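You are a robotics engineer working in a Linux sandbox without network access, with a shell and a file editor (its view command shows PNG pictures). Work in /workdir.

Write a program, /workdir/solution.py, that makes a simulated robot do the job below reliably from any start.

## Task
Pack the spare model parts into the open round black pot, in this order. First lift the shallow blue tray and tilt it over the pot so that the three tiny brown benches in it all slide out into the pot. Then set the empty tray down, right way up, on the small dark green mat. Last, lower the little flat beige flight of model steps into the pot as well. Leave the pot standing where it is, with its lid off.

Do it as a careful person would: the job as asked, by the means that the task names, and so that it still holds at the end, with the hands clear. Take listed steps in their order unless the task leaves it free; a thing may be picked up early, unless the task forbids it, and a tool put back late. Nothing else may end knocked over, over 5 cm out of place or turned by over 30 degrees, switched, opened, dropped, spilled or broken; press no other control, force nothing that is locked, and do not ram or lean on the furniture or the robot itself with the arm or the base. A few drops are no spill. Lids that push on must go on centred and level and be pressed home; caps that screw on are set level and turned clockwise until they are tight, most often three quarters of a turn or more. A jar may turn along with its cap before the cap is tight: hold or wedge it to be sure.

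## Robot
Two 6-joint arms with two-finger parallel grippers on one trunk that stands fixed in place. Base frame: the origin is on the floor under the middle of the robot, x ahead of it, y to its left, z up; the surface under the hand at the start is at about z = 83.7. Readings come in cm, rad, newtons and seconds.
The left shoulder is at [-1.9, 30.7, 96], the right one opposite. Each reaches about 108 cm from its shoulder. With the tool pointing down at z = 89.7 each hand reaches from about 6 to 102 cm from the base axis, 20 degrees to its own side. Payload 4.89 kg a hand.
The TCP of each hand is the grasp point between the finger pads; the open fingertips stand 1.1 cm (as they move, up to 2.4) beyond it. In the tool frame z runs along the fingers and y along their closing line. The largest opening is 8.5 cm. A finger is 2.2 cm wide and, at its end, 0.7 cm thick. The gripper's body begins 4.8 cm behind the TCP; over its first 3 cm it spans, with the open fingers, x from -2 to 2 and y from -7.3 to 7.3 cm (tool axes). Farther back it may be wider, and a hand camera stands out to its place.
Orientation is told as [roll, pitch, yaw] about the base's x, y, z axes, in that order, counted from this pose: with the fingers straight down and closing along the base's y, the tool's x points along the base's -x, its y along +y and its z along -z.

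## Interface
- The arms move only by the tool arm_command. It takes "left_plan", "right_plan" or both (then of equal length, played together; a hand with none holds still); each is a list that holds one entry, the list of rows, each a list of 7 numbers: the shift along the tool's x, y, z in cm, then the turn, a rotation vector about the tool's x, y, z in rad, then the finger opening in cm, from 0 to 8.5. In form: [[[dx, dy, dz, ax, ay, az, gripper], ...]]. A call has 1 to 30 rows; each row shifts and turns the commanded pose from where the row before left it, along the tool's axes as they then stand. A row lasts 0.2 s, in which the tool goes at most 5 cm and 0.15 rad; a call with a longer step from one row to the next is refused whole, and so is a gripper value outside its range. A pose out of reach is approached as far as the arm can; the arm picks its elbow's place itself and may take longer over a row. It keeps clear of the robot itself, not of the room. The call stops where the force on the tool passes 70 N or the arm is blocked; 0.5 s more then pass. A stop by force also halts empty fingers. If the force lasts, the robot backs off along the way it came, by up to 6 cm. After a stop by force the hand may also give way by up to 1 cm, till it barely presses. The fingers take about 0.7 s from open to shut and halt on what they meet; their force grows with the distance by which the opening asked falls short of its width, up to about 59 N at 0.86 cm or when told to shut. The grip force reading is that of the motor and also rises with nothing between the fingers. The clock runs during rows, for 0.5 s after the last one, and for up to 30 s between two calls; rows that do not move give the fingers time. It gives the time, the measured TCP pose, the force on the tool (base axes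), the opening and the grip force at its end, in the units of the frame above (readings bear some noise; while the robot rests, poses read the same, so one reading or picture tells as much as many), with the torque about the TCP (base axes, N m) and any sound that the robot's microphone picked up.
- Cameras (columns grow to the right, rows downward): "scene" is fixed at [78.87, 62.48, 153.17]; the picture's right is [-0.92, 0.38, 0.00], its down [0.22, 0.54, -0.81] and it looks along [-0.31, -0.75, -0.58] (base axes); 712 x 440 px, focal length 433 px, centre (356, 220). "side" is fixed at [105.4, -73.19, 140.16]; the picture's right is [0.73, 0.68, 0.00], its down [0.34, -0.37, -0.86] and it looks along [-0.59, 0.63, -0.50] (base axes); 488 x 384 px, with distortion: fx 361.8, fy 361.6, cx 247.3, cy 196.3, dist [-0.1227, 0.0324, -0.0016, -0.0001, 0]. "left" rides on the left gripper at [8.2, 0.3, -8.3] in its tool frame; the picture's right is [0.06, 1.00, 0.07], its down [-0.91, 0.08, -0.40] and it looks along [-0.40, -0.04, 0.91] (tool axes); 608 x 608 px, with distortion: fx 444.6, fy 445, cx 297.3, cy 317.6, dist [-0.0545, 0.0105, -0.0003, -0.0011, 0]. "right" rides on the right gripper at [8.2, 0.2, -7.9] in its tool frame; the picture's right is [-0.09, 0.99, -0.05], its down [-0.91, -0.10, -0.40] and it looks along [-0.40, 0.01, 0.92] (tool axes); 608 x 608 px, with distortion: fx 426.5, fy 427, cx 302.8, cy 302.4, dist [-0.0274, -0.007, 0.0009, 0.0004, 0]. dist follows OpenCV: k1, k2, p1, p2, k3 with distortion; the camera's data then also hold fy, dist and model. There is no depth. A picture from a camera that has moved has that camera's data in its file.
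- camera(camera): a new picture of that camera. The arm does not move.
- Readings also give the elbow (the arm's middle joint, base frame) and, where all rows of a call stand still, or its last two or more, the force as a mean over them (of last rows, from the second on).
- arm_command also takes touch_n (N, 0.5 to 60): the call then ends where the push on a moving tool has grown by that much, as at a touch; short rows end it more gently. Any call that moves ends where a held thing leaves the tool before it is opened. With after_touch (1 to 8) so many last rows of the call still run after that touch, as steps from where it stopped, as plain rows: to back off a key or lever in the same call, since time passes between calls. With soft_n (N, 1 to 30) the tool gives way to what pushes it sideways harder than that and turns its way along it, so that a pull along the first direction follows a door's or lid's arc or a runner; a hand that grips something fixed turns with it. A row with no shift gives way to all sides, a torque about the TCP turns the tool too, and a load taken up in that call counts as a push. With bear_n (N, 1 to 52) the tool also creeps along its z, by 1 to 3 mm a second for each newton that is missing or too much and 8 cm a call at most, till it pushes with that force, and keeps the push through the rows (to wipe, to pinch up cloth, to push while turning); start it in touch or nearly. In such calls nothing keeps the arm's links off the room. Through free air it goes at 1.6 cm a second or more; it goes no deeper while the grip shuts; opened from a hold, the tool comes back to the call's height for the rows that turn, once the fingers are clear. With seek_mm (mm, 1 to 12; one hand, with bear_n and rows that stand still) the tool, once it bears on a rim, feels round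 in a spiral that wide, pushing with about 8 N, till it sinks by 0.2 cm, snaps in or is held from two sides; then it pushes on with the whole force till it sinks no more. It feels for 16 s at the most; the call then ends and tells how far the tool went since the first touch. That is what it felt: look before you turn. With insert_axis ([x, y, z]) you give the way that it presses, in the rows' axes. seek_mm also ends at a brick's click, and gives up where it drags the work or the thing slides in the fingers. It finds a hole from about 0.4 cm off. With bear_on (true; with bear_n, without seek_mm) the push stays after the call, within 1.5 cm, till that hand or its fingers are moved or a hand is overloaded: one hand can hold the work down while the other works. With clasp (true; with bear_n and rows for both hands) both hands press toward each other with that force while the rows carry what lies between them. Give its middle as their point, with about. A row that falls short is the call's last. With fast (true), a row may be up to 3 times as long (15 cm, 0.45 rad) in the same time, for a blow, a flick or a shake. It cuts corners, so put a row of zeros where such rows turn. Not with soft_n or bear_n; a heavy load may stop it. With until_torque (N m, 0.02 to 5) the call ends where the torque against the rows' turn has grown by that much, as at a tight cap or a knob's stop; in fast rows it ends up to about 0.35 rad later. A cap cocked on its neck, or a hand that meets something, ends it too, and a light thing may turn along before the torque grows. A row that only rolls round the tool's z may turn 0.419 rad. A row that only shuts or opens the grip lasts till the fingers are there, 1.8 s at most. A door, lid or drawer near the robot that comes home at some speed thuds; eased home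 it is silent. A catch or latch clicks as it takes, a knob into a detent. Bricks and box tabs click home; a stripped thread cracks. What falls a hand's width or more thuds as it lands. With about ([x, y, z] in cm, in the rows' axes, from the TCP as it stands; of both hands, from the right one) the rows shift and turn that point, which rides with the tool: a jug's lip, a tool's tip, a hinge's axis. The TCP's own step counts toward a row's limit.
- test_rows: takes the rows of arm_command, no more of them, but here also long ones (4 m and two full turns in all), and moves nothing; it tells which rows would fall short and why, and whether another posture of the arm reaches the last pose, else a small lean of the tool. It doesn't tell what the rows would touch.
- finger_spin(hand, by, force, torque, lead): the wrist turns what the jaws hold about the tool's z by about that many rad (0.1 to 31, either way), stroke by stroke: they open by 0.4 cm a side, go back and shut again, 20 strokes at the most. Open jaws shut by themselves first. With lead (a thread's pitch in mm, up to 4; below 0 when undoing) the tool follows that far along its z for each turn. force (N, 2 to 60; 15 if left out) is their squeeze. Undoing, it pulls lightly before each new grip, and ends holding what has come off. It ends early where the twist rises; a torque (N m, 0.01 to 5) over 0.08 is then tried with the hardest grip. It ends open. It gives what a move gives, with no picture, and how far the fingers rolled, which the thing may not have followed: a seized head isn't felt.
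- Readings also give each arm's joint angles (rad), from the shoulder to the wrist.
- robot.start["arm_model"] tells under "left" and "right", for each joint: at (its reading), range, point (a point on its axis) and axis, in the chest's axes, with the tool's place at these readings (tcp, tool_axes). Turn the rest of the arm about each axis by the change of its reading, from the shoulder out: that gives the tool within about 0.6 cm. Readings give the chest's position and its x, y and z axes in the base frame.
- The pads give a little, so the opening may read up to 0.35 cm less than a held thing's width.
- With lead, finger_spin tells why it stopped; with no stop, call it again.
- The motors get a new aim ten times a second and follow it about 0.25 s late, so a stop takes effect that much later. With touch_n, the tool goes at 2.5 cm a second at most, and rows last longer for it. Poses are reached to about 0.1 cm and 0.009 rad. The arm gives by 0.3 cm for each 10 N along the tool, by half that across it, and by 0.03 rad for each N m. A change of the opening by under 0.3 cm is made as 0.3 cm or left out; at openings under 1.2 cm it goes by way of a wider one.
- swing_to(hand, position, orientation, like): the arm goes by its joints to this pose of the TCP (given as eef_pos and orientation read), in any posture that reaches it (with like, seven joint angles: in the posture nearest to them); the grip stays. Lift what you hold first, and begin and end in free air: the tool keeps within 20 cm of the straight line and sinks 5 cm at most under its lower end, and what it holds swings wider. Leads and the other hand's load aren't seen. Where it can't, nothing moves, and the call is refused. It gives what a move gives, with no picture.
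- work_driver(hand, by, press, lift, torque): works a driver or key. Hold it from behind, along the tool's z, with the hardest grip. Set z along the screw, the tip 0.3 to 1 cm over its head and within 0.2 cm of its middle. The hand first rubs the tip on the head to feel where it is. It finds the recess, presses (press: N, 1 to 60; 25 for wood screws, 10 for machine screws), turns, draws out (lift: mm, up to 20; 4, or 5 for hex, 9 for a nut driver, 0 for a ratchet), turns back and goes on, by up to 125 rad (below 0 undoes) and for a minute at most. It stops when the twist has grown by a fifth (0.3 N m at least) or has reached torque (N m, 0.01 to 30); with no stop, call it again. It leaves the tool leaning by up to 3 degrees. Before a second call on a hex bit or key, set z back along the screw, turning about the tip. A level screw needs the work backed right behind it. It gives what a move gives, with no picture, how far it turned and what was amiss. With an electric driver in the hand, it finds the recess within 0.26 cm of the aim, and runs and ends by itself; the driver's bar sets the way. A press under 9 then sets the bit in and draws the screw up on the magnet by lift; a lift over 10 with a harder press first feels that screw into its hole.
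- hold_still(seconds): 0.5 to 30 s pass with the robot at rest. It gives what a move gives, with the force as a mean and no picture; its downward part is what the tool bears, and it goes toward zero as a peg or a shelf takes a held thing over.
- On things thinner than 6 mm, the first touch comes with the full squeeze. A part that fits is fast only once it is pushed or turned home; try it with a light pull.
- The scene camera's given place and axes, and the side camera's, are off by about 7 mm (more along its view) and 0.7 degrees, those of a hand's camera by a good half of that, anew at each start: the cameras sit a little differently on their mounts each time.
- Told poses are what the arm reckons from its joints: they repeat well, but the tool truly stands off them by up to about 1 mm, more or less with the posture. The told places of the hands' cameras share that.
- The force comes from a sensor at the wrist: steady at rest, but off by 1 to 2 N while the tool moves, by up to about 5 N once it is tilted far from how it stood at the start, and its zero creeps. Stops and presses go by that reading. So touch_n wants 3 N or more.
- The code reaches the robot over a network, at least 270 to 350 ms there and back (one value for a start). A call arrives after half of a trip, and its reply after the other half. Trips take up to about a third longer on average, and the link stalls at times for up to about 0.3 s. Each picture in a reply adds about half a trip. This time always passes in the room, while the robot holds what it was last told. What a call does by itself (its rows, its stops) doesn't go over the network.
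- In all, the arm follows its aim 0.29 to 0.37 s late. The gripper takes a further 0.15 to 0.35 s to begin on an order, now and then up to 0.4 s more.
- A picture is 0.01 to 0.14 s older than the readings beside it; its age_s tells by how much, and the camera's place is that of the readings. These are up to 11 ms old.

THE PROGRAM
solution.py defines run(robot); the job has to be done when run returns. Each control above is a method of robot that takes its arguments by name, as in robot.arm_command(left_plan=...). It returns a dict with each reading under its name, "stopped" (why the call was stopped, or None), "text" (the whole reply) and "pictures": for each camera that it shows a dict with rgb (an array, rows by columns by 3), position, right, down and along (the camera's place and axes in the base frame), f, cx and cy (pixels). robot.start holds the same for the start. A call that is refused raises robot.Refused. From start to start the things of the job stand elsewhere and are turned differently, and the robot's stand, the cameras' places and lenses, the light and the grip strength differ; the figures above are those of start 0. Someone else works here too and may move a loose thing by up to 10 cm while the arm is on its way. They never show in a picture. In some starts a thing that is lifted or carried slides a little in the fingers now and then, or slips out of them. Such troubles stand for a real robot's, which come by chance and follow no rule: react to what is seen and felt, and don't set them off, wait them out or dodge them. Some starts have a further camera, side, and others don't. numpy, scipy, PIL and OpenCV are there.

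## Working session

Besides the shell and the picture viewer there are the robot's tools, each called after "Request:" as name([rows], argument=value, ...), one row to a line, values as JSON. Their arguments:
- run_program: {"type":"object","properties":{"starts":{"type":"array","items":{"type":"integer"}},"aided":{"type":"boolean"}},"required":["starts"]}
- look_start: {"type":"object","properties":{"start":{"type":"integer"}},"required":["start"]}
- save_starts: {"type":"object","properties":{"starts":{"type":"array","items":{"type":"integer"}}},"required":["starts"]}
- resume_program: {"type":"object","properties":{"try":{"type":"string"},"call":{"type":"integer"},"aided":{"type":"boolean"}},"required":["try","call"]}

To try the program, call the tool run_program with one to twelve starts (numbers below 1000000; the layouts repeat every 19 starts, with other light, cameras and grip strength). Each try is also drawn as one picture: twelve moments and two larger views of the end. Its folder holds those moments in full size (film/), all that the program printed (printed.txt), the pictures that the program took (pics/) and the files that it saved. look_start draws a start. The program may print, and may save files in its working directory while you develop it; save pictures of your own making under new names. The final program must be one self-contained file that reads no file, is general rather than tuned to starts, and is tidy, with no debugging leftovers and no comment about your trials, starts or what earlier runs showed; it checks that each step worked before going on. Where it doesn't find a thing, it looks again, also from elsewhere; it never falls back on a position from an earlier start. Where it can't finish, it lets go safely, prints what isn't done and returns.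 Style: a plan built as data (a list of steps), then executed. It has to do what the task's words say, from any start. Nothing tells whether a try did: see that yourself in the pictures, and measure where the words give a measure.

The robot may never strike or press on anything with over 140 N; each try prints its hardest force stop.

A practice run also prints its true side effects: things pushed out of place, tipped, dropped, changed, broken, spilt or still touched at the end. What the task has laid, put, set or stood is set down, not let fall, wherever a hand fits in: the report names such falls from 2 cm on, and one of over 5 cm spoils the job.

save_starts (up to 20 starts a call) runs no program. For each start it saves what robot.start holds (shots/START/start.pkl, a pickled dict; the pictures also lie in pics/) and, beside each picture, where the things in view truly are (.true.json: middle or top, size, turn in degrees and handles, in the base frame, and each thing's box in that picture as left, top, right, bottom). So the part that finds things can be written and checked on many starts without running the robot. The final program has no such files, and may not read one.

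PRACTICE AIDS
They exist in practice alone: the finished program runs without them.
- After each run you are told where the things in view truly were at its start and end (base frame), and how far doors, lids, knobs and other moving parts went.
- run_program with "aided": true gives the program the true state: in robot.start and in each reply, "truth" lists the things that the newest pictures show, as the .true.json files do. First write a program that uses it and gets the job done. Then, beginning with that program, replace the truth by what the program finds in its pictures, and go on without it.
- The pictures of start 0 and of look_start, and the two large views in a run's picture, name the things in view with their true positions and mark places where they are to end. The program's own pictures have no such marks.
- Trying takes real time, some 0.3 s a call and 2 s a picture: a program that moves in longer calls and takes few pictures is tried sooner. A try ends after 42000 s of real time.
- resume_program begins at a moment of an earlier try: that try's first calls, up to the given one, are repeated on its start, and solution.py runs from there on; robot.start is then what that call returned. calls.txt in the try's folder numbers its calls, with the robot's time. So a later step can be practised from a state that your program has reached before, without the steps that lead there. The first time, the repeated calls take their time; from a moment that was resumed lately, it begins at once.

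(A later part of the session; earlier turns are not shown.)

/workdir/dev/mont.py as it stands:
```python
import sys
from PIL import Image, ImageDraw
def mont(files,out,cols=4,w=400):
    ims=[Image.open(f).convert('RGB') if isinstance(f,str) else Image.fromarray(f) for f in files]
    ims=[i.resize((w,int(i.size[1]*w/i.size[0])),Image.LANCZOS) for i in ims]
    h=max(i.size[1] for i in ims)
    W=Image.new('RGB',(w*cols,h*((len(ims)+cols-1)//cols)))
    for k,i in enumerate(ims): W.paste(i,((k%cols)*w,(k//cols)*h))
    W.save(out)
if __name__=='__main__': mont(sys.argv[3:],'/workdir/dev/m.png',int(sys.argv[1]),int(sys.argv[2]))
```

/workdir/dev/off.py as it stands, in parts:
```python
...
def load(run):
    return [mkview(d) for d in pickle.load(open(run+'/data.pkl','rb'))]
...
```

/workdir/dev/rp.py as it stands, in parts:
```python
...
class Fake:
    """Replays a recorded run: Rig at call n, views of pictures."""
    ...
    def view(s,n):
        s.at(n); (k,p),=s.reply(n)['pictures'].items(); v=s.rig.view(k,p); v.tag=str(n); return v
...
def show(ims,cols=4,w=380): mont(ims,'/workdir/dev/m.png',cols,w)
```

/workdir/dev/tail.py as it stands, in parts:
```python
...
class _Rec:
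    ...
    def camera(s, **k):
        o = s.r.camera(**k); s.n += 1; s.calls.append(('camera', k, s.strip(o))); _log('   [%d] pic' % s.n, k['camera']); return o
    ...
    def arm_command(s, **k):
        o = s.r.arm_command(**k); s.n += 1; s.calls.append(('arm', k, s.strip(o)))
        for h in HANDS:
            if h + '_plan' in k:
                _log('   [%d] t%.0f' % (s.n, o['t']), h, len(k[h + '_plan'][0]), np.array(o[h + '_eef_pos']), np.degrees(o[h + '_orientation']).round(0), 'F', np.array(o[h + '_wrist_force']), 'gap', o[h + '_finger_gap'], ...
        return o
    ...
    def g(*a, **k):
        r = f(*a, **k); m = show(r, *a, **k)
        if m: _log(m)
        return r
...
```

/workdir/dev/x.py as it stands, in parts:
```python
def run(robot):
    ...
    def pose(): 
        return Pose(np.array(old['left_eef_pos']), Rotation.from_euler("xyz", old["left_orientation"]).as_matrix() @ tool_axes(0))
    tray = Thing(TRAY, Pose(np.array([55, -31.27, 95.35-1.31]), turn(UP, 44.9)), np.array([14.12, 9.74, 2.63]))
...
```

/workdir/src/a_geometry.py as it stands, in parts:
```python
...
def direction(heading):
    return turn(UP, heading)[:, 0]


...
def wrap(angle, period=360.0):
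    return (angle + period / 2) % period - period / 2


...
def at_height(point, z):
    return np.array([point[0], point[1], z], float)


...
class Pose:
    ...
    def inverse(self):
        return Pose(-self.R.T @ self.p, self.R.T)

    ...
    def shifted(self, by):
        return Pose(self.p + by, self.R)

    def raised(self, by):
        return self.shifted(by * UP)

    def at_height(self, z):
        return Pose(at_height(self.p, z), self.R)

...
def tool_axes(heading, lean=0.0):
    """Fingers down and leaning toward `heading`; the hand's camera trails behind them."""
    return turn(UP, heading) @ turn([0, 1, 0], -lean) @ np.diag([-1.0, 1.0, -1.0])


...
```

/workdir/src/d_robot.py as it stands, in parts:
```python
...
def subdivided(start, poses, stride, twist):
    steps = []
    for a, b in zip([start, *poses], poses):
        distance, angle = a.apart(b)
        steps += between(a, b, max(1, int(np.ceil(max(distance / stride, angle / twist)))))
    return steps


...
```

```bash
cd /workdir && cat dev/build.py dev/tail.py dev/sum.sh dev/rp.py; ls runs | tail -30
```

```text
import glob,sys
src=''.join(open(f).read() for f in sorted(glob.glob('/workdir/src/*.py')))
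if 'final' not in sys.argv:
    src+=open('/workdir/dev/tail.py').read()
    for f in sys.argv[1:]: src+=open(f).read()
open('/workdir/solution.py','w').write(src)
compile(src,'solution.py','exec'); print(len(src.split('\n')),'lines')


# ---- DEV ONLY
import sys as _sys, pickle as _pickle, time as _time, traceback as _tb
np.set_printoptions(precision=2, suppress=True, linewidth=200)
_LOG = []
def _log(*a): _LOG.append(' '.join(str(x) for x in a))
def _th(t): return '%s p%s yaw %.1f tilt %.1f size%s sup %.2f fill %.2f seen %.2f' % (t.kind.name, t.middle, t.pose.yaw, t.pose.tilt, t.size, t.support, t.fill, t.seen)
class _Rec:
    def __init__(s, r):
        s.r = r; s.start = r.start; s.Refused = r.Refused; s.n = 0; s.calls = [('start', None, s.strip(r.start))]
    def strip(s, o):
        o = dict(o); o['pictures'] = {k: {a: b for a, b in p.items() if a != 'rgb'} for k, p in o.get('pictures', {}).items()}; return o
    def camera(s, **k):
        o = s.r.camera(**k); s.n += 1; s.calls.append(('camera', k, s.strip(o))); _log('   [%d] pic' % s.n, k['camera']); return o
    def test_rows(s, **k):
        o = s.r.test_rows(**k); s.n += 1; s.calls.append(('test', k, s.strip(o)))
        if 'every' not in o['text']: _log('   [%d] test' % s.n, o['text'][:110])
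        return o
    def arm_command(s, **k):
        o = s.r.arm_command(**k); s.n += 1; s.calls.append(('arm', k, s.strip(o)))
        for h in HANDS:
            if h + '_plan' in k:
                _log('   [%d] t%.0f' % (s.n, o['t']), h, len(k[h + '_plan'][0]), np.array(o[h + '_eef_pos']), np.degrees(o[h + '_orientation']).round(0), 'F', np.array(o[h + '_wrist_force']), 'gap', o[h + '_finger_gap'], (o['stopped'] or '')[20:62], [l for l in o['text'].split('\n') if not l.startswith(('left_', 'right_', 't:', 'chest', 'stopped', 'left joints', 'right joints'))] or '')
        return o
def _wrap(owner, name, show):
    f = getattr(owner, name) if owner else globals()[name]
    def g(*a, **k):
        r = f(*a, **k); m = show(r, *a, **k)
        if m: _log(m)
        return r
    if owner: setattr(owner, name, g)
    else: globals()[name] = g
_wrap(Scene, 'update', lambda r, s, kind, views: ' update %s %s' % (r, _th(s.things[kind])))
_wrap(Scene, 'survey', lambda r, s, *a: ' table %.2f\n  ' % s.table + '\n  '.join(_th(t) for t in s.things.values()))
_wrap(Scene, 'rest', lambda r, s, h: ' rest ' + h)
_wrap(None, 'fit', lambda r, t, v, fr, *a, **k: t.held and ' held moved %s %.1fdeg %s' % (r.middle - t.middle, r.pose.apart(t.pose)[1], _th(r)))
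_wrap(None, 'benches_in', lambda r, *a: ' benches_in %s' % r)
_run = run
def run(robot):
    import builtins
    rec = _Rec(robot); t0 = _time.process_time()
    globals()['print'] = lambda *a: (builtins.print(*a), _log('PRINT', *a))
    for i, st in enumerate(PLAN):
        PLAN[i] = replace(st, act=(lambda st: lambda job: (_log('==', st.name), st.act(job)))(st))
    try: _run(rec)
    except Exception: _log(_tb.format_exc()); raise
    finally:
        _log('cpu', _time.process_time() - t0)
        open('log.txt', 'w').write('\n'.join(_LOG) + '\n'); _pickle.dump(rec.calls, open('calls.pkl', 'wb'))
#!/bin/bash
# brief summary of runs with given prefix
for r in /workdir/runs/$1_*; do echo "$(basename $r): $(grep -E 'PRINT| test | rest |heard|hardest|reach|update False|Traceback' $r/log.txt | cut -c1-${2:-170} | tr '\n' '|')"; done
from off import *
class Fake:
    """Replays a recorded run: Rig at call n, views of pictures."""
    def __init__(s,run):
        s.run=run; s.C=pickle.load(open(run+'/calls.pkl','rb')); s.files=dict(zip([n for n,c in enumerate(s.C) if c[0]=='camera'],[f for f in sorted(glob.glob(run+'/pics/*.png')) if '/000_' not in f])); s.start=s.reply(0); s.rig=Rig(s)
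    def reply(s,n):
        o=dict(s.C[n][2]); o['pictures']={k:dict(p,rgb=cv2.imread(s.files.get(n,'%s/pics/000_%s.png'%(s.run,k)))[...,::-1]) for k,p in o['pictures'].items()}; return o
    def at(s,n):
        while s.C[n][0] in('camera','test'): n-=1
        s.rig.reading=s.C[n][2]; return s.rig
    def view(s,n):
        s.at(n); (k,p),=s.reply(n)['pictures'].items(); v=s.rig.view(k,p); v.tag=str(n); return v
    def survey(s):
        s.scene=Scene(s.at(0)); V=s.rig.first_views+[s.view(n) for n in list(s.files)[:8]]
        for v in V[:2]: v.tag='0'
        s.scene.measure(V); s.V=V
        for kind in (*NEEDED,LID):
            F=s.scene.matches(kind,V,np.array([66,0,s.scene.table]),(40,72))
            if F: s.scene.things[kind]=F[0]
        return s.scene

def show(ims,cols=4,w=380): mont(ims,'/workdir/dev/m.png',cols,w)
002_start0
003_start0
004_start17
004_start6
005_start1
005_start11
005_start2
005_start3
005_start4
005_start5
005_start8
005_start9
006_start0
006_start8
007_start8
009_start8
010_start1
```

```bash
cd /workdir && cat runs/010_start1/log.txt | sed -n '/lift the steps/,$p' | cut -c1-230 | head -120; cat dev/off.py | head -50; ls runs/010_start1 runs/010_start1/pics | head -90
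```

```text
== lift the steps
   [64] t116 left 14 [56.34 35.23 92.27] [ 0.  2. -0.] F [ 1.  -0.5  0.1] gap 8.51  
   [65] pic left
 update True steps p[55.22 35.08 76.55] yaw -5.4 tilt 0.0 size[6.74 3.92 1.22] sup 1.00 fill 1.00 seen 1.00
   [66] t120 left 9 [57.39 34.81 80.4 ] [-0. -0. -5.] F [ 0.3 -0.1 -0.3] gap 5.33  
   [67] pic left
   [68] pic right
 update True steps p[55.21 35.04 76.55] yaw -5.5 tilt 0.0 size[6.74 3.92 1.22] sup 1.00 fill 1.00 seen 1.35
   [69] t124 left 13 [57.42 34.82 78.05] [ 0.  0. -6.] F [1.  0.1 0.4] gap 5.33 eft hand): the force on the tool changed b 
   [70] pic left
 update True steps p[55.18 35.04 76.55] yaw -5.7 tilt 0.0 size[6.74 3.92 1.22] sup 1.00 fill 1.00 seen 0.73
   [71] t126 left 1 [57.4  34.8  78.24] [ 0.  0. -6.] F [ 0.5  0.  -0.5] gap 5.33  
   [72] t128 left 2 [57.4  34.79 78.27] [ 0.  0. -6.] F [ 0.3  0.6 -0.1] gap 3.89  
   [73] t129 left 3 [57.4  34.8  81.23] [ 0.  0. -6.] F [ 0.4 -0.2 -1.2] gap 3.89  
   [74] pic left
 held moved [-0.02 -0.07 -0.03] 0.3deg steps p[55.19 34.98 79.48] yaw -5.7 tilt 0.1 size[6.74 3.92 1.22] sup 1.00 fill 1.00 seen 0.66
== lower the steps into the pot
   [75] t131 left 20 [57.58 33.95 87.81] [-0.  0. -6.] F [ 0.8  0.5 -1. ] gap 3.17 ft hand): the held thing left the tool; th 
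PRINT lower the steps into the pot: it slipped out of the fingers
   [76] t133 left 2 [57.58 33.94 87.79] [-0.  0. -6.] F [ 0.6  0.5 -0.8] gap 3.64  
   [77] t134 left 2 [57.54 33.93 90.  ] [ 0. -0. -6.] F [ 0.3  0.1 -0.7] gap 3.64  
== lift the steps
   [79] t137 left 6 [56.53 34.27 92.24] [-0.  2.  0.] F [ 0.8  0.  -0.5] gap 8.51  
   [80] pic left
 update True steps p[55.38 35.07 76.55] yaw -0.8 tilt 0.0 size[6.74 3.92 1.22] sup 1.00 fill 1.00 seen 1.00
   [81] t141 left 9 [57.66 35.08 80.42] [ 0.  0. -1.] F [0.8 0.1 0. ] gap 5.33  
   [82] pic left
   [83] pic right
 update True steps p[55.4  35.06 76.55] yaw -0.8 tilt 0.0 size[6.74 3.92 1.22] sup 0.99 fill 1.00 seen 1.36
   [84] t145 left 14 [57.54 34.99 78.01] [ 0. -0. -1.] F [ 0.5 -0.1  0.9] gap 5.33 eft hand): the force on the tool changed b 
   [85] pic left
 update True steps p[55.37 35.03 76.55] yaw -1.0 tilt 0.0 size[6.74 3.92 1.22] sup 0.99 fill 1.00 seen 0.72
   [86] t147 left 1 [57.53 34.98 78.24] [ 0. -0. -1.] F [ 0.8  0.  -0.8] gap 5.33  
   [87] t149 left 2 [57.54 34.99 78.29] [-0.  0. -1.] F [ 0.7 -0.2 -0.3] gap 3.89  
   [88] t151 left 3 [57.56 35.01 81.3 ] [-0.  0. -1.] F [ 0.6  0.2 -0.9] gap 3.89  
   [89] pic left
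 held moved [ 0.02 -0.09 -0.11] 0.0deg steps p[55.43 34.99 79.46] yaw -0.8 tilt 0.0 size[6.74 3.92 1.22] sup 1.00 fill 1.00 seen 0.65
== lower the steps into the pot
   [91] t156 right 14 [ 50.74 -29.35 113.59] [  0. -23.  70.] F [-0.5 -1.9  1. ] gap 8.51  
   [92] pic right
   [93] pic left
 held moved [-0.03  0.02  0.11] 2.9deg steps p[55.41 35.02 79.53] yaw -1.3 tilt 2.9 size[6.74 3.92 1.22] sup 1.00 fill 1.00 seen 0.99
 update True pot p[ 56.84 -13.35  79.15] yaw 0.0 tilt 0.0 size[10.6  10.6   6.42] sup 0.99 fill 0.98 seen 1.00
   [94] t160 left 29 [57.56 13.55 89.78] [  0. -11. -18.] F [ 1.   0.4 -0.6] gap 3.01 eft hand): the held thing left the tool; t ['heard: thud']
PRINT lower the steps into the pot: it slipped out of the fingers
   [95] t162 left 2 [57.55 13.53 89.79] [  0. -11. -18.] F [ 0.7  0.5 -0.8] gap 3.47  
   [96] t163 left 1 [57.57 13.52 89.91] [  0. -11. -18.] F [ 0.9  0.2 -0.8] gap 3.47  
== lift the steps
   [98] t166 left 6 [56.99 14.17 92.3 ] [0. 3. 0.] F [ 0.4 -0.2  0.1] gap 8.51  
   [99] pic left
 update True steps p[55.55 18.89 76.55] yaw -21.5 tilt 0.0 size[6.74 3.92 1.22] sup 1.00 fill 1.00 seen 1.00
   [100] t170 left 9 [57.69 18.07 80.43] [  0.  -0. -21.] F [ 0.8 -0.1  0. ] gap 5.33  
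   [101] pic left
   [102] pic right
 update True steps p[55.51 18.85 76.55] yaw -21.6 tilt 0.0 size[6.74 3.92 1.22] sup 1.00 fill 1.00 seen 1.26
   [103] t174 left 14 [57.58 18.04 78.05] [  0.  -0. -21.] F [0.3 0.  1.2] gap 5.33 eft hand): the force on the tool changed b 
   [104] pic left
 update True steps p[55.51 18.87 76.55] yaw -21.8 tilt 0.0 size[6.74 3.92 1.22] sup 0.99 fill 0.98 seen 0.72
   [105] t176 left 1 [57.57 18.04 78.25] [  0.  -0. -21.] F [ 0.4  0.  -0.1] gap 5.33  
   [106] t178 left 2 [57.58 18.04 78.3 ] [  0.  -0. -21.] F [ 0.6 -0.1 -0.5] gap 3.89  
   [107] t180 left 3 [57.52 18.02 81.26] [  0.  -0. -21.] F [ 0.5 -0.2 -0.6] gap 3.17  
PRINT lift the steps: the fingers have closed on nothing
   [108] t181 left 2 [57.53 18.02 81.27] [  0.  -0. -21.] F [ 0.7 -0.4 -0.7] gap 3.67  
   [109] t184 left 6 [57.53 18.05 89.97] [  0.  -0. -21.] F [ 0.4 -0.5 -0.8] gap 3.67  
== lift the steps
   [111] t186 left 6 [56.61 18.93 92.22] [ 0.  2. -0.] F [ 0.4 -0.5  0. ] gap 8.51  
   [112] pic left
 update True steps p[55.73 18.97 76.55] yaw -11.1 tilt 0.0 size[6.74 3.92 1.22] sup 1.00 fill 1.00 seen 1.00
   [113] t190 left 9 [57.86 18.51 80.38] [  0.   0. -11.] F [ 0.5 -0.2 -0.2] gap 5.33  
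   [114] pic left
   [115] pic right
 update True steps p[55.71 18.96 76.55] yaw -11.3 tilt 0.0 size[6.74 3.92 1.22] sup 1.00 fill 0.99 seen 1.34
   [116] t194 left 13 [57.89 18.48 78.03] [  0.   0. -12.] F [ 0.4 -0.6  0.7] gap 5.33 eft hand): the force on the tool changed b 
   [117] pic left
 update True steps p[55.7  18.95 76.55] yaw -11.3 tilt 0.0 size[6.74 3.92 1.22] sup 1.00 fill 0.99 seen 0.71
   [118] t196 left 1 [57.9  18.49 78.25] [  0.   0. -12.] F [ 1.   0.  -0.5] gap 5.33  
   [119] t198 left 2 [57.82 18.55 78.28] [  0.   0. -12.] F [ 0.6 -0.5 -0.4] gap 3.89  
   [120] t200 left 3 [57.82 18.49 81.26] [  0.   0. -12.] F [ 0.4  0.1 -1.4] gap 3.89  
   [121] pic left
 held moved [-0.08  0.05 -0.09] 0.5deg steps p[55.63 18.95 79.44] yaw -11.7 tilt 0.2 size[6.74 3.92 1.22] sup 1.00 fill 0.96 seen 0.67
== lower the steps into the pot
   [122] pic right
   [123] pic left
 held moved [-0.01  0.01  0.08] 2.7deg steps p[55.62 18.96 79.52] yaw -11.9 tilt 2.5 size[6.74 3.92 1.22] sup 1.00 fill 0.97 seen 1.00
 update True pot p[ 56.84 -13.36  79.15] yaw 0.0 tilt 0.0 size[10.6  10.6   6.42] sup 0.99 fill 0.98 seen 1.00
   [124] t205 left 21 [57.64 -2.68 89.89] [  0. -16. -29.] F [ 0.4  0.2 -0.7] gap 3.11 eft hand): the held thing left the tool; t 
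PRINT lower the steps into the pot: it slipped out of the fingers
   [125] t207 left 2 [57.62 -2.7  89.88] [ -0. -17. -29.] F [ 0.5  0.4 -0.7] gap 3.64  
   [126] t208 left 1 [57.68 -2.65 89.97] [ -0. -17. -29.] F [ 0.2  0.1 -1. ] gap 3.64  
== lift the steps
   [128] t211 right 10 [46.76 -9.35 99.73] [  0. -23.  40.] F [-0.3 -2.   0.9] gap 8.51  
   [129] pic right
 update True steps p[60.64  8.7  76.55] yaw -166.8 tilt 0.0 size[6.74 3.92 1.22] sup 0.84 fill 1.00 seen 1.00
   [130] t217 left 18 [ 39.83  41.79 112.3 ] [0. 0. 0.] F [ 0.7 -0.8 -0.4] gap 3.64  
 rest left
   [131] t222 right 17 [62.81  9.26 80.45] [ 0.  0. 13.] F [ 0.1 -0.1  0. ] gap 5.33  
   [132] pic left
   [133] pic right
 update True steps p[60.51  8.46 76.55] yaw -170.2 tilt 0.0 size[6.74 3.92 1.22] sup 0.99 fill 1.00 seen 1.53
   [134] t226 right 14 [62.76  8.82 78.02] [-0. -0. 10.] F [ 0.2 -0.3  1.3] gap 5.33 ight hand): the force on the tool changed  
   [135] pic right
 update True steps p[60.53  8.42 76.55] yaw -170.8 tilt 0.0 size[6.74 3.92 1.22] sup 0.97 fill 1.00 seen 0.70
   [136] t228 right 1 [62.7   8.74 78.21] [-0. -0. 10.] F [-0.2 -0.4  0. ] gap 5.33  
   [137] t230 right 2 [62.71  8.75 78.25] [-0. -0. 10.] F [-0.1 -0.5  0.3] gap 4.03  
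   [138] t232 right 3 [62.7   8.76 81.2 ] [-0. -0. 10.] F [-0.1 -0.1 -0.2] gap 4.03  
   [139] pic right
 held moved [ 0.01 -0.19 -0.14] 1.5deg steps p[60.51  8.28 79.37] yaw -170.1 tilt 1.5 size[6.74 3.92 1.22] sup 1.00 fill 1.00 seen 0.62
== lower the steps into the pot
   [141] t238 left 14 [ 48.63   9.47 116.26] [  0. -27. -70.] F [ 1.  -0.4 -1.5] gap 8.51  
   [142] pic left
   [143] pic right
 held moved [-0.01 -0.01  0.02] 0.7deg steps p[60.5   8.28 79.39] yaw -170.2 tilt 1.4 size[6.74 3.92 1.22] sup 1.00 fill 1.00 seen 0.74
 update True pot p[ 56.8  -13.24  79.15] yaw 0.0 tilt 0.0 size[10.6  10.6   6.42] sup 0.93 fill 0.87 seen 0.60
   [144] t243 left 14 [ 39.89  41.97 111.91] [-0.  0.  0.] F [ 0.6 -0.9 -0.8] gap 8.51  
 rest left
   [145] t247 right 17 [ 57.61 -12.85  89.91] [ -0. -23.  21.] F [-0.3 -1.4  0.7] gap 4.03  
   [147] t251 left 14 [ 50.86   3.32 113.64] [  0. -22. -70.] F [ 1.2  0.1 -1.3] gap 8.51  
   [148] pic left
   [149] pic right
 held moved [-0.11 -0.04  0.07] 2.0deg steps p[ 56.24 -13.48  87.43] yaw -158.3 tilt 22.8 size[6.74 3.92 1.22] sup 1.00 fill 1.00 seen 0.90
import sys,glob,pickle,time,os
import numpy as np
src=''.join(open(f).read() for f in sorted(glob.glob('/workdir/src/*.py')))
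open('/workdir/dev/_sol.py','w').write(src)
sys.path.insert(0,'/workdir/dev')
from _sol import *
import _sol
from mont import mont
np.set_printoptions(precision=2,suppress=True,linewidth=200)
def toolpose(st,h): return Pose(np.array(st[h+'_eef_pos']),Rotation.from_euler('xyz',st[h+'_orientation']).as_matrix()@np.diag([-1.,1,-1]))
def mkview(d):
    v=View(d['cam'],d['pic']); v.tag=d['tag']; v.truth=d.get('truth'); v.state=d['state']
    for h in HANDS:
        T=toolpose(d['state'],h)
        for part in hand_parts(d['state'][h+'_finger_gap']): v.hide(T.place(part),22 if h==d['cam'] else 4)
    return v
def load(run):
    return [mkview(d) for d in pickle.load(open(run+'/data.pkl','rb'))]
def loadcal(run):
    V=load(run); fx,z=pickle.load(open('/workdir/dev/cal_'+os.path.basename(run)+'.pkl','rb'))
    for v in V:
        if v.name in fx: v.pose=v.told@Pose(*fx[v.name])
    return V,z
def shade(v):
    im=v.rgb.copy(); c,_=cv2.findContours(v.free,cv2.RETR_LIST,cv2.CHAIN_APPROX_SIMPLE); cv2.drawContours(im,c,-1,(255,0,0),1); cv2.putText(im,v.tag+' '+v.name,(5,22),0,0.8,(255,255,255),2); return im
def prep(run):
    V,z=loadcal(run); V=[v for v in V if v.name in HANDS]
    S=[v for v in V if v.tag in('survey','start')]
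    G={h:grey_gains([v for v in S if v.name==h]) for h in HANDS}
    for v in V: v.maps=colour_maps(v,G[v.name])
    return V,S,z
NAMES={'tray':'parts tray','pot':'airbrush cleaning pot','lid':'cleaning pot lid','mat':'small craft mat','steps':'model entrance steps'}
def tru(T,name):
    t=T[NAMES[name]]; c=np.array(t['centre']); s=np.array(t['size'])
    if name=='pot': c=c+turn(UP,t['yaw'])@[0,(s[1]-s[0])/2,0]; s[1]=s[0]
    return c,s,t['yaw']
def err(th,T):
    c,s,y=tru(T,th.kind.name)
    return '%s d%s yaw %.1f ds%s sup %.2f fill %.2f seen %.1f'%(th.kind.name,(th.middle-c)[:2],wrap(th.pose.yaw-y,th.kind.symmetry) if th.kind.symmetry else 0,th.size-s,th.support,th.fill,th.seen)
def draw(v,things,crop=None):
    im=shade(v); k=1
    if crop is not None:
        c=v.project(crop.middle); r=crop.size[0]*.8*v.scale(crop.middle); k=300/r
        A=np.array([[k,0,300-k*c[0]],[0,k,300-k*c[1]]]); im=cv2.warpAffine(im,A,(600,600),flags=cv2.INTER_CUBIC)
    else: A=np.array([[1.,0,0],[0,1,0]])
    for t in things:
        cv2.polylines(im,[np.round((v.hull(t.points())@A[:,:2].T+A[:,2])*8).astype(np.int32)],True,(255,0,255),1,cv2.LINE_AA,3)
    return im
runs/010_start1:
calls.pkl
calls.txt
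film
film.png
log.txt
pics
printed.txt
solution.py

runs/010_start1/pics:
000_left.json
000_left.png
000_right.json
000_right.png
000_scene.json
000_scene.png
000_side.json
000_side.png
002_left.json
002_left.png
003_right.json
003_right.png
006_left.json
006_left.png
007_right.json
007_right.png
009_left.json
009_left.png
010_right.json
010_right.png
013_left.json
013_left.png
014_right.json
014_right.png
019_right.json
019_right.png
022_left.json
022_left.png
025_left.json
025_left.png
026_right.json
026_right.png
033_right.json
033_right.png
034_left.json
034_left.png
037_right.json
037_right.png
038_left.json
038_left.png
042_right.json
042_right.png
043_left.json
043_left.png
049_right.json
049_right.png
050_left.json
050_left.png
061_right.json
061_right.png
062_left.json
062_left.png
067_right.json
067_right.png
068_left.json
068_left.png
075_right.json
075_right.png
079_left.json
079_left.png
082_left.json
082_left.png
085_left.json
085_left.png
086_right.json
086_right.png
088_left.json
088_left.png
093_left.json
093_left.png
100_left.json
100_left.png
102_left.json
102_left.png
103_right.json
103_right.png
106_left.json
106_left.png
111_left.json
```

```bash
cd /workdir && grep -i "steps" runs/010_start1/printed.txt | head; ls shots | head -30; python3 - <<'E'
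import json,glob
for s in (0,1,2,3,8,9):
    for f in glob.glob(f'/workdir/shots/{s}/pics/000_scene.true.json')+glob.glob(f'/workdir/shots/{s}/000_scene.true.json'):
        T=json.load(open(f))
        T=T if isinstance(T,list) else T.get('things',T)
        print(s,[t for t in (T if isinstance(T,list) else T.items()) if 'steps' in str(t)])
E
for r in runs/00[4-9]_*; do echo $r $(grep -h "gap" $r/log.txt 2>/dev/null| tail -12 | grep -o "gap [0-9.]*" | tr '\n' ' '); done
```

```text
lower the steps into the pot: it slipped out of the fingers
lower the steps into the pot: it slipped out of the fingers
lift the steps: the fingers have closed on nothing
lower the steps into the pot: it slipped out of the fingers
0
1
10
11
12
13
14
15
16
17
18
19
2
3
4
5
6
7
8
9
0 [{'name': 'model entrance steps', 'centre': [60.0, 21.0, 84.3], 'size': [7.2, 4.1, 1.2], 'yaw': -137.0, 'tilt': 0, 'foot_top_z': [83.7, 84.9], 'box': [344, 364, 382, 410]}]
1 [{'name': 'model entrance steps', 'centre': [55.3, 35.1, 76.6], 'size': [6.8, 3.9, 1.1], 'yaw': 175.0, 'tilt': 0, 'foot_top_z': [76.0, 77.1], 'box': [451, 167, 481, 191]}]
2 [{'name': 'model entrance steps', 'centre': [49.3, 35.3, 75.9], 'size': [6.5, 3.7, 1.1], 'yaw': 67.0, 'tilt': 0, 'foot_top_z': [75.4, 76.5], 'box': [508, 364, 550, 403]}]
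3 [{'name': 'model entrance steps', 'centre': [60.6, 17.4, 84.8], 'size': [7.5, 4.3, 1.2], 'yaw': -84.0, 'tilt': 0, 'foot_top_z': [84.2, 85.4], 'box': [419, 225, 448, 251]}]
8 [{'name': 'model entrance steps', 'centre': [70.1, 27.4, 84.5], 'size': [7.6, 4.3, 1.3], 'yaw': 69.0, 'tilt': 0, 'foot_top_z': [83.9, 85.1], 'box': [436, 371, 484, 416]}]
9 [{'name': 'model entrance steps', 'centre': [66.9, 15.0, 87.1], 'size': [7.4, 4.2, 1.2], 'yaw': -120.0, 'tilt': 0, 'foot_top_z': [86.5, 87.7], 'box': [448, 254, 486, 270]}]
runs/004_start17
runs/004_start6
runs/005_start1 gap 0.0 gap 0.0 gap 0.0 gap 0.0 gap 0.0 gap 0.0 gap 0.4 gap 0.4 gap 0.4 gap 0.4 gap 8.51 gap 0.4
runs/005_start11 gap 3.71 gap 3.71 gap 3.71 gap 3.71 gap 3.71 gap 3.71 gap 4.08 gap 4.08 gap 4.08 gap 4.08 gap 8.51 gap 4.08
runs/005_start2 gap 3.71 gap 3.71 gap 3.71 gap 3.71 gap 3.71 gap 3.71 gap 4.09 gap 4.09 gap 4.09 gap 4.09 gap 8.5 gap 4.09
runs/005_start3 gap 4.29 gap 4.29 gap 4.29 gap 4.29 gap 4.29 gap 4.29 gap 4.63 gap 4.63 gap 4.63 gap 4.63 gap 8.53 gap 4.63
runs/005_start4 gap 4.32 gap 4.32 gap 4.32 gap 4.29 gap 4.29 gap 4.29 gap 4.68 gap 4.68 gap 4.68 gap 4.68 gap 8.53 gap 4.68
runs/005_start5 gap 4.25 gap 4.25 gap 4.25 gap 4.25 gap 4.25 gap 4.25 gap 4.68 gap 4.68 gap 4.68 gap 4.68 gap 8.5 gap 4.68
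runs/005_start8 gap 4.33 gap 4.33 gap 4.33 gap 4.33 gap 4.33 gap 4.33 gap 4.72 gap 4.72 gap 4.72 gap 4.72 gap 8.5 gap 4.72
runs/005_start9 gap 4.25 gap 4.25 gap 4.25 gap 4.25 gap 4.25 gap 4.25 gap 4.64 gap 4.64 gap 4.64 gap 4.64 gap 8.51 gap 4.64
runs/006_start0 gap 4.12 gap 8.52 gap 4.12 gap 4.12 gap 4.12 gap 4.12 gap 4.6 gap 4.6 gap 4.6 gap 4.6 gap 8.52 gap 8.52
runs/006_start8 gap 0.31 gap 0.31 gap 0.31 gap 0.31 gap 0.31 gap 0.31 gap 0.31 gap 0.31 gap 0.31 gap 0.31 gap 0.31 gap 0.31
runs/007_start8
runs/009_start8 gap 4.33 gap 4.33 gap 4.33 gap 4.33 gap 4.33 gap 4.33 gap 4.84 gap 4.84 gap 4.84 gap 4.84 gap 8.5 gap 8.5
```

```bash
cd /workdir/dev && cat > t_steps.py <<'E'
from rp import *
F=Fake('/workdir/runs/010_start1')
ims=[]
for n in (70,74,93,135,139,143):
    v=F.view(n); im=v.rgb[250:608,120:500]; ims.append(cv2.resize(im,None,fx=1.5,fy=1.5,interpolation=cv2.INTER_CUBIC))
show(ims,3,560)
E
python3 t_steps.py
```

```text
(no output)
```

View /workdir/dev/m.png

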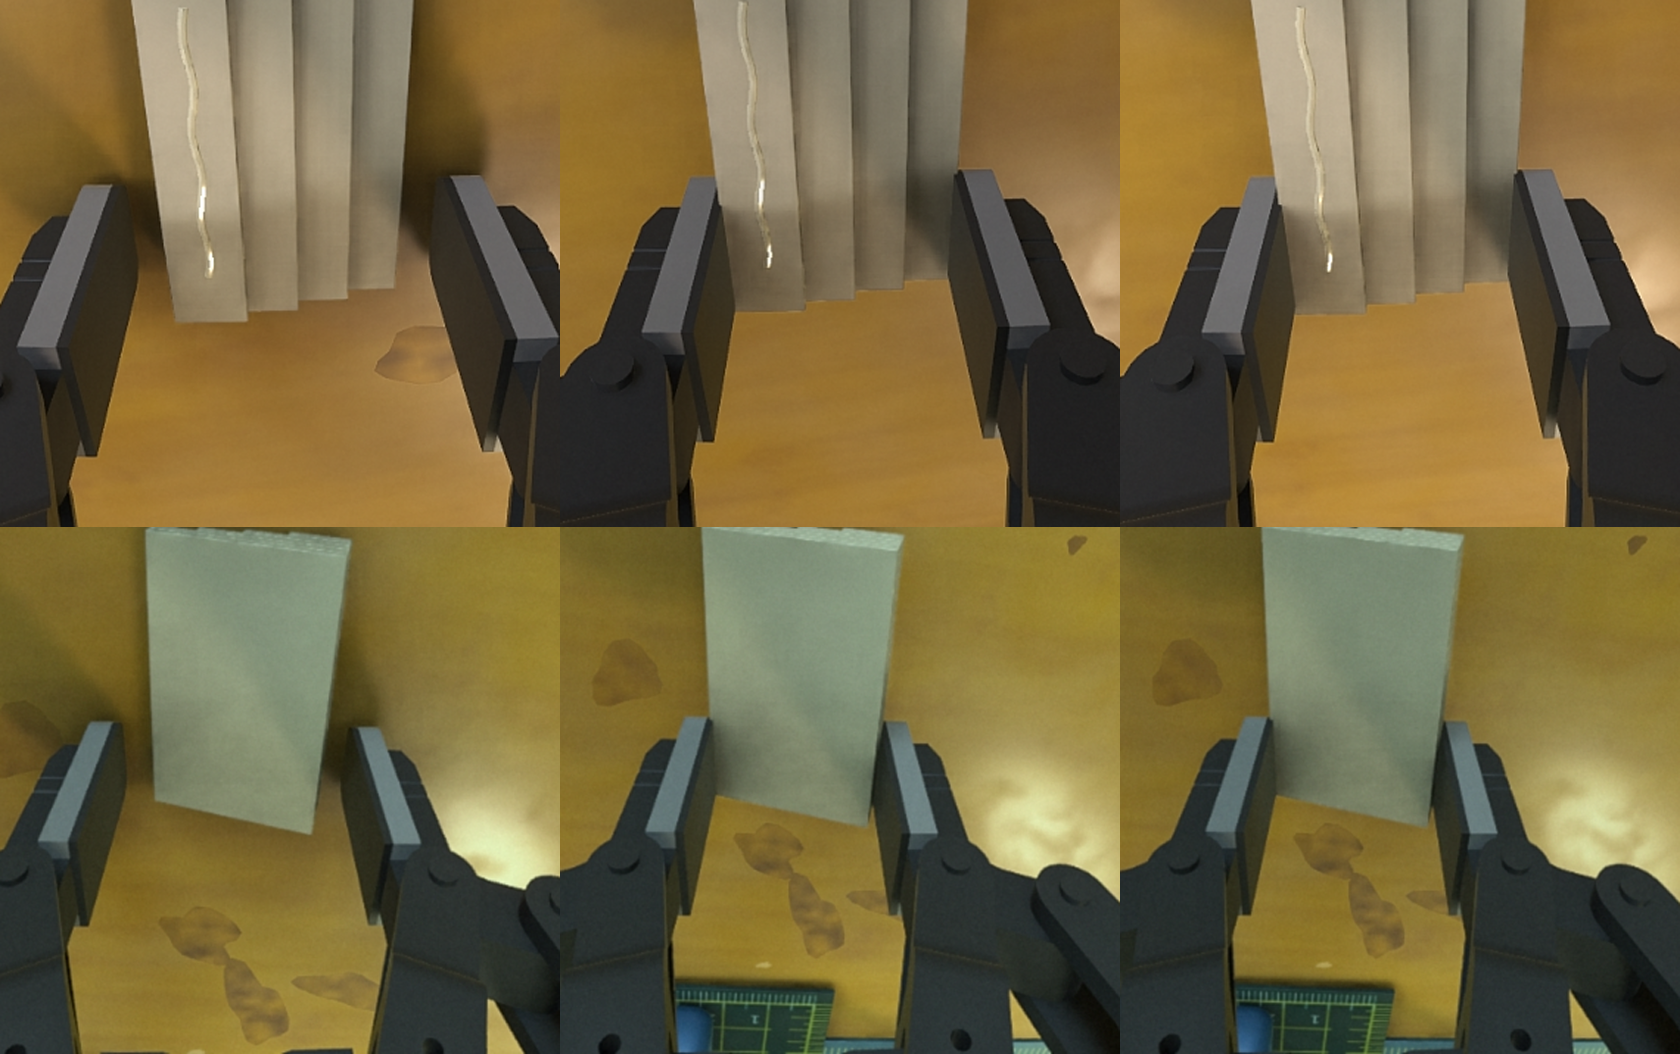

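```bash
cd /workdir/dev && cat > t_steps.py <<'E'
from rp import *
F=Fake('/workdir/runs/010_start1')
ims=[]
for a,b in ((89,93),(121,123),(139,143)):
    A,B=F.view(a).rgb,F.view(b).rgb
    d=np.clip(128+3*(B.astype(int)-A),0,255).astype(np.uint8)
    ims.append(d[60:608,60:560].copy())
show(ims,3,500)
E
python3 t_steps.py; cd ..; sed -n '/lift the tray/,/lift the steps/p' runs/010_start1/log.txt | grep -E "held|PRINT" | cut -c1-150; grep -n -i -E "left the|slid|moved" runs/005_start*/log.txt | cut -c1-200 | head -20; sed -n 68,78p runs/010_start1/calls.txt | cut -c1-200; python3 - <<'E'
import pickle
C=pickle.load(open('/workdir/runs/010_start1/calls.pkl','rb'))
for n in (72,73,75,87,88,94,106,107,119,120,124,137,138,145):
    o=C[n][2]; h='left' if n<130 else 'right'; print(n,o['t'],o[h+'_finger_gap'],o[h+'_grasp_force'],o['stopped'])
C=pickle.load(open('/workdir/runs/009_start8/calls.pkl','rb'))
print([(c[2]['left_finger_gap'],c[2]['left_grasp_force']) for c in C if c[0]=='arm'][-16:])
E
```

```text
 held moved [-0.01 -0.    0.  ] 0.2deg tray p[62.44  7.45 86.56] yaw -83.7 tilt 0.3 size[12.65  8.78  2.39] sup 1.00 fill 0.98 seen 1.12
 held moved [-0.01 -0.    0.01] 0.1deg tray p[62.44  7.42 86.57] yaw -83.7 tilt 0.3 size[12.65  8.78  2.39] sup 1.00 fill 0.99 seen 1.08
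 held moved [-0.03  0.02 -0.01] 0.4deg tray p[57.15 -5.2  86.66] yaw -124.8 tilt 0.1 size[12.65  8.78  2.39] sup 0.96 fill 0.99 seen 1.08
 held moved [-0.04 -0.04 -0.01] 0.6deg tray p[ 60.6  -12.34  90.03] yaw 124.9 tilt 74.4 size[12.65  8.78  2.39] sup 1.00 fill 0.99 seen 0.90
 held moved [-0.04  0.03 -0.07] 0.4deg tray p[57.17 -5.24 86.39] yaw -125.7 tilt 0.4 size[12.65  8.78  2.39] sup 0.96 fill 1.00 seen 1.10
 held moved [0.09 0.01 0.04] 0.0deg tray p[76.15  2.83 86.65] yaw -83.6 tilt 0.2 size[12.65  8.78  2.39] sup 0.99 fill 1.00 seen 1.13
runs/005_start1/log.txt:47:left t 99.7 p [57.97 16.29 88.81] err [-0.17 30.67 -0.19] 0.453 F [0.5, 0.3, -0.7] gap 0.0 stopped in row 8 (left hand): the held thing left the tool; the commanded pose is 
runs/005_start1/log.txt:48:## over steps [56.0, 21.9, 76.6] -167.0 0 inhand [ 5.3  5.1 11.4] gap 0.0 pot [58.8, -13.4, 79.3] B [0.7, 0.7, 0.7] ['stopped in row 8 (left hand): the held thing left the t
68 120.5 s camera
69 123.9 s arm_command
70 124.2 s camera
71 125.5 s arm_command
72 127.5 s arm_command
73 129.1 s arm_command
74 129.4 s camera
75 131.3 s arm_command
76 133.1 s arm_command
77 134.5 s arm_command
78 134.9 s test_rows
72 127.5 3.89 60.1 None
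73 129.1 3.89 59.7 None
75 131.3 3.17 0.1 stopped in row 4 (left hand): the held thing left the tool; the commanded pose is now the measured one
87 149.2 3.89 60.5 None
88 150.8 3.89 60.4 None
94 160.3 3.01 0.1 stopped in row 15 (left hand): the held thing left the tool; the commanded pose is now the measured one
106 178.1 3.89 61.1 None
107 179.7 3.17 1.6 None
119 198.5 3.89 61.9 None
120 200.0 3.89 62.1 None
124 205.3 3.11 0.1 stopped in row 15 (left hand): the held thing left the tool; the commanded pose is now the measured one
137 230.5 4.03 76.9 None
138 232.1 4.03 25.8 None
145 247.1 4.03 76.7 None
[(4.33, 28.9), (4.33, 28.1), (4.33, 28.7), (4.33, 28.7), (4.33, 28.1), (4.33, 27.9), (4.33, 28.3), (4.33, 28.4), (4.33, 28.3), (4.33, 28.3), (4.84, 0.0), (4.84, 0.0), (4.84, 0.2), (4.84, 0.1), (4.84, 0.0), (4.84, 0.1)]
```

View /workdir/dev/m.png

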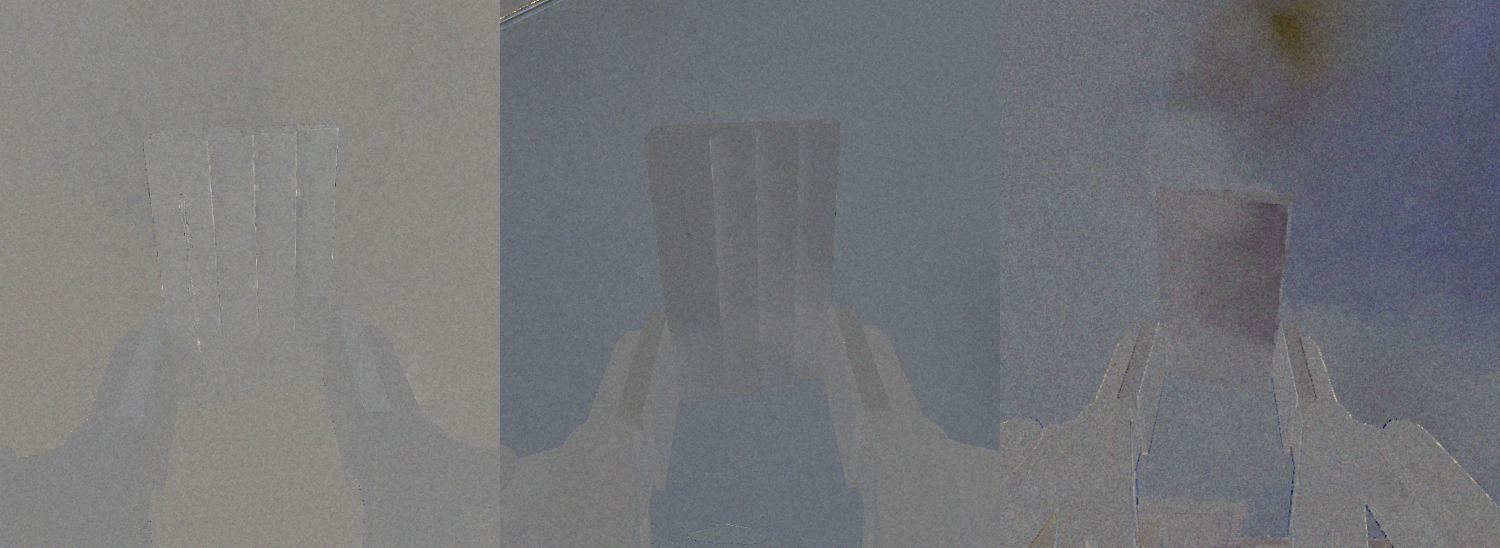

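```bash
cd /workdir && python3 - <<'E'
import pickle,glob
for r in sorted(glob.glob('runs/005_*')):
    D=pickle.load(open(r+'/data.pkl','rb'))
    print(r,[(d['state']['left_finger_gap'],d['state'].get('left_grasp_force')) for d in D if d['cam']=='left' and d['state']['left_finger_gap']<5][:14])
C=pickle.load(open('/workdir/runs/010_start1/calls.pkl','rb'))
print([(c[2]['left_finger_gap'],c[2]['left_grasp_force']) for c in C[20:62] if c[0]!='test'])
print([(c[2]['right_finger_gap'],c[2]['right_grasp_force']) for c in C[136:] if c[0]!='test' and 'right_finger_gap' in c[2]])
E
```

```text
runs/005_start1 [(2.03, 0.1), (0.29, 73.6), (0.29, 73.5), (0.29, 73.9), (0.29, 73.7), (1.6, 0.1), (3.89, 78.5), (0.0, 55.5), (0.0, 55.6), (0.4, 0.0)]
runs/005_start11 [(2.0, 0.4), (0.29, 91.3), (0.29, 91.1), (0.29, 90.9), (0.29, 91.0), (1.6, 0.0), (3.71, 92.4), (3.71, 92.2), (3.71, 92.7), (4.08, 0.1)]
runs/005_start2 [(2.03, 0.1), (0.28, 63.3), (0.28, 63.0), (0.28, 63.3), (0.28, 63.2), (1.61, 0.1), (3.71, 68.5), (3.71, 68.6), (3.71, 68.5), (4.09, 0.1)]
runs/005_start3 [(1.95, 0.3), (0.31, 70.4), (0.31, 70.3), (0.31, 70.4), (0.31, 70.6), (1.61, 0.0), (4.29, 73.1), (4.29, 73.4), (4.29, 72.8), (4.63, 0.1)]
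runs/005_start4 [(1.95, 0.0), (0.31, 71.8), (0.31, 71.8), (0.31, 71.3), (0.31, 71.2), (1.61, 0.1), (4.32, 74.3), (4.32, 74.5), (4.29, 73.9), (4.68, 0.0)]
runs/005_start5 [(2.03, 0.0), (0.31, 74.2), (0.31, 74.5), (0.31, 74.7), (0.31, 74.7), (1.6, 0.1), (4.25, 77.2), (4.25, 76.6), (4.25, 76.9), (4.68, 0.0)]
runs/005_start8 [(2.03, 0.1), (0.31, 24.8), (0.31, 24.6), (0.31, 25.2), (0.31, 24.8), (1.6, 0.1), (4.33, 28.8), (4.33, 29.1), (4.33, 28.3), (4.72, 0.0)]
runs/005_start9 [(2.0, 0.0), (0.32, 22.2), (0.32, 22.5), (0.32, 22.4), (0.32, 22.3), (1.6, 0.0), (4.25, 26.9), (4.25, 26.5), (4.25, 26.5), (4.64, 0.2)]Traceback (most recent call last):
  File "<stdin>", line 6, in <module>
KeyError: 'left_finger_gap'
```

```bash
cd /workdir && cat > dev/x_grip.py <<'E'

def run(robot):
    np.set_printoptions(precision=2, suppress=True, linewidth=200)
    R={'r':robot.start}
    def pose():
        r=R['r']; return Pose(np.array(r['left_eef_pos']),Rotation.from_euler('xyz',r['left_orientation']).as_matrix()@tool_axes(0))
    def mv(poses,op,stride=2.2,**k):
        st=subdivided(pose(),poses,stride,5); ch=[a.inverse()@b for a,b in zip([pose(),*st],st)]
        rows=[[*map(float,c.p),*map(float,Rotation.from_matrix(c.R).as_rotvec()),op] for c in ch]
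        for i in range(0,len(rows),30):
            R['r']=robot.arm_command(left_plan=[rows[i:i+30]],**k)
            if R['r']['stopped']: break
        return R['r']
    def truth():
        T=robot.camera(camera='left')['truth']
        T=[t for t in T if 'steps' in t['name']]
        return T[0] if T else None
    out=[]
    for squeeze,lift,off in ((0.3,0.23,1.15),(0.8,0.23,1.15),(0.3,0.1,1.15),(0.8,0.1,1.15),(0.8,0.23,3.4),(0.3,0.23,1.15),(0.8,0.23,1.15)):
        mv([pose().at_height(88)],5.3)
        t=truth()
        if t is None or t['tilt']>20: out.append('lost %s'%t); break
        h=wrap(t['yaw'],180); g=Pose(at_height(np.array(t['centre'])+(3.4-off)*direction(h),78.05),tool_axes(h))
        mv([g.raised(5),g.raised(1.5)],5.3); mv([g.raised(-.8)],5.3,.25,touch_n=3.5)
        mv([pose().raised(lift)],5.3); op=3.9-squeeze
        r=mv([pose(),pose()],op); base=pose()
        s='sq %.1f lift %.2f off %.1f z %.2f F%s:'%(squeeze,lift,off,base.p[2],r['left_wrist_force'][2])
        for k,goal in enumerate([base.raised(3)]+[base.raised(3).shifted(np.array([0,-14.,0])),base.raised(3)]*3):
            r=mv([goal],op,1.0 if k==0 else 2.2); t=truth()
            s+=' (%.2f %d %s %s)'%(r['left_finger_gap'],r['left_grasp_force'],t and round(pose().p[2]-t['centre'][2],1),t and t['tilt'])
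            if r['stopped'] or r['left_grasp_force']<5: break
        else: mv([base.raised(.1)],op,1)
        mv([pose(),pose()],5.3)
        print(s)
    print(out)
E
python3 dev/build.py dev/x_grip.py
```

```text
1499 lines
```

Request:
resume_program(try="010_start1", call=66, aided=true)

```text
start 1: the program ran to its end; ended at 261 s after 92 calls; force stops 0; side effects: the hand isn't clear of steps; picture: runs/011_start1/film.png
truly, at the start (base frame, cm): parts tray middle [62.6, 7.5, 77.2], turned -84.0 degrees; airbrush cleaning pot middle [58.8, -13.4, 79.3], turned 90.0 degrees; model waiting bench middle [61.2, 7.3, 76.9], turned -84.0 degrees; model waiting bench middle [63.9, 7.6, 76.9], turned -84.0 degrees; model waiting bench middle [62.6, 7.5, 76.9], turned -84.0 degrees; small craft mat middle [83.5, 2.7, 76.3], turned -84.0 degrees; model entrance steps middle [55.3, 35.1, 76.6], turned 175.0 degrees; cleaning pot lid middle [69.5, -32.8, 80.3], turned -84.0 degrees
truly, at the end (base frame, cm): parts tray middle [83.2, 2.7, 77.6], turned -84.0 degrees; airbrush cleaning pot middle [58.8, -13.4, 79.3], turned 90.0 degrees; model waiting bench middle [55.2, -10.6, 76.7], turned -173.0 degrees; model waiting bench middle [56.6, -13.4, 76.6], turned 178.0 degrees; model waiting bench middle [59.4, -11.7, 76.7], turned 13.0 degrees; small craft mat middle [83.5, 2.7, 76.3], turned -84.0 degrees; model entrance steps middle [55.4, 17.6, 76.6], turned -173.0 degrees; magnifier middle [83.3, 18.0, 81.3], turned to -0.4 degrees (shut -5.0, open 95.0); magnifier wing nut middle [88.8, 18.2, 84.3], turned to -0.0 degrees (shut -180.0, open 90.0); spare clamp pin middle [88.2, 26.7, 81.0], turned to -0.0 degrees (shut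 -50.0, open 50.0); helping-hands stand middle [91.1, 19.0, 80.9], turned -85.0 degrees; spare-clamp wing nut middle [89.2, 26.8, 82.1], turned to 0.0 degrees (shut -180.0, open 90.0); stand cross bar middle [90.9, 20.0, 83.3], turned to 0.0 degrees (shut -60.0, open 60.0); yellow strip lead middle [95.4, 1.1, 83.8]; clip wing nut middle [91.3, 14.2, 85.2], turned to 0.0 degrees (shut -180.0, open 90.0); notched model roof middle [80.6, 43.6, 77.0], turned -78.0 degrees
truly, parts that move: magnifier turns from -5 (shut) to 95 (open) degrees: -0.3 at the start, -0.4 to -0.3 on the way, -0.4 at the end; magnifier wing nut turns from -180 (shut) to 90 (open) degrees: -0 at the start, -0 to -0 on the way, -0 at the end; clip wing nut turns from -180 (shut) to 90 (open) degrees: 0 at the start, 0 to 0 on the way, 0 at the end; clip arm turns from -60 (shut) to 60 (open) degrees: -0 at the start, -0 to -0 on the way, -0 at the end; stand cross bar turns from -60 (shut) to 60 (open) degrees: 0 at the start, 0 to 0 on the way, 0 at the end; spare-clamp wing nut turns from -180 (shut) to 90 (open) degrees: 0 at the start, 0 to 0 on the way, 0 at the end; spare clamp pin turns from -50 (shut) to 50 (open) degrees: -0 at the start, -0 to -0 on the way, -0 at the end; crocodile clip turns from 0 (shut) to 26 (open) degrees: -0 at the start, -0 to -0 on the way, -0 at the end
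sq 0.3 lift 0.23 off 1.1 z 78.28 F0.2: (3.89 17 1.7 0) (3.60 0 4.7 0)
sq 0.8 lift 0.23 off 1.1 z 78.30 F-0.2: (3.89 61 1.8 0) (3.89 61 1.7 0) (3.01 0 4.7 0)
sq 0.3 lift 0.10 off 1.1 z 78.28 F4.1: (3.60 0 4.5 0)
sq 0.8 lift 0.10 off 1.1 z 78.29 F3.0: (3.89 61 1.8 0) (3.89 61 1.7 0) (3.01 0 4.7 0)
sq 0.8 lift 0.23 off 3.4 z 78.28 F-0.6: (3.89 60 1.7 0) (3.89 58 2.0 1) (3.17 0 4.7 0)
sq 0.3 lift 0.23 off 1.1 z 78.28 F0.4: (3.89 14 1.7 0) (3.67 0 4.7 0)
sq 0.8 lift 0.23 off 1.1 z 78.27 F-0.7: (3.89 61 1.7 0) (3.89 61 1.7 0) (3.89 60 1.7 0) (3.89 60 1.7 0) (3.89 60 1.8 0) (3.89 60 1.7 0) (3.89 60 1.8 0)
[]
```

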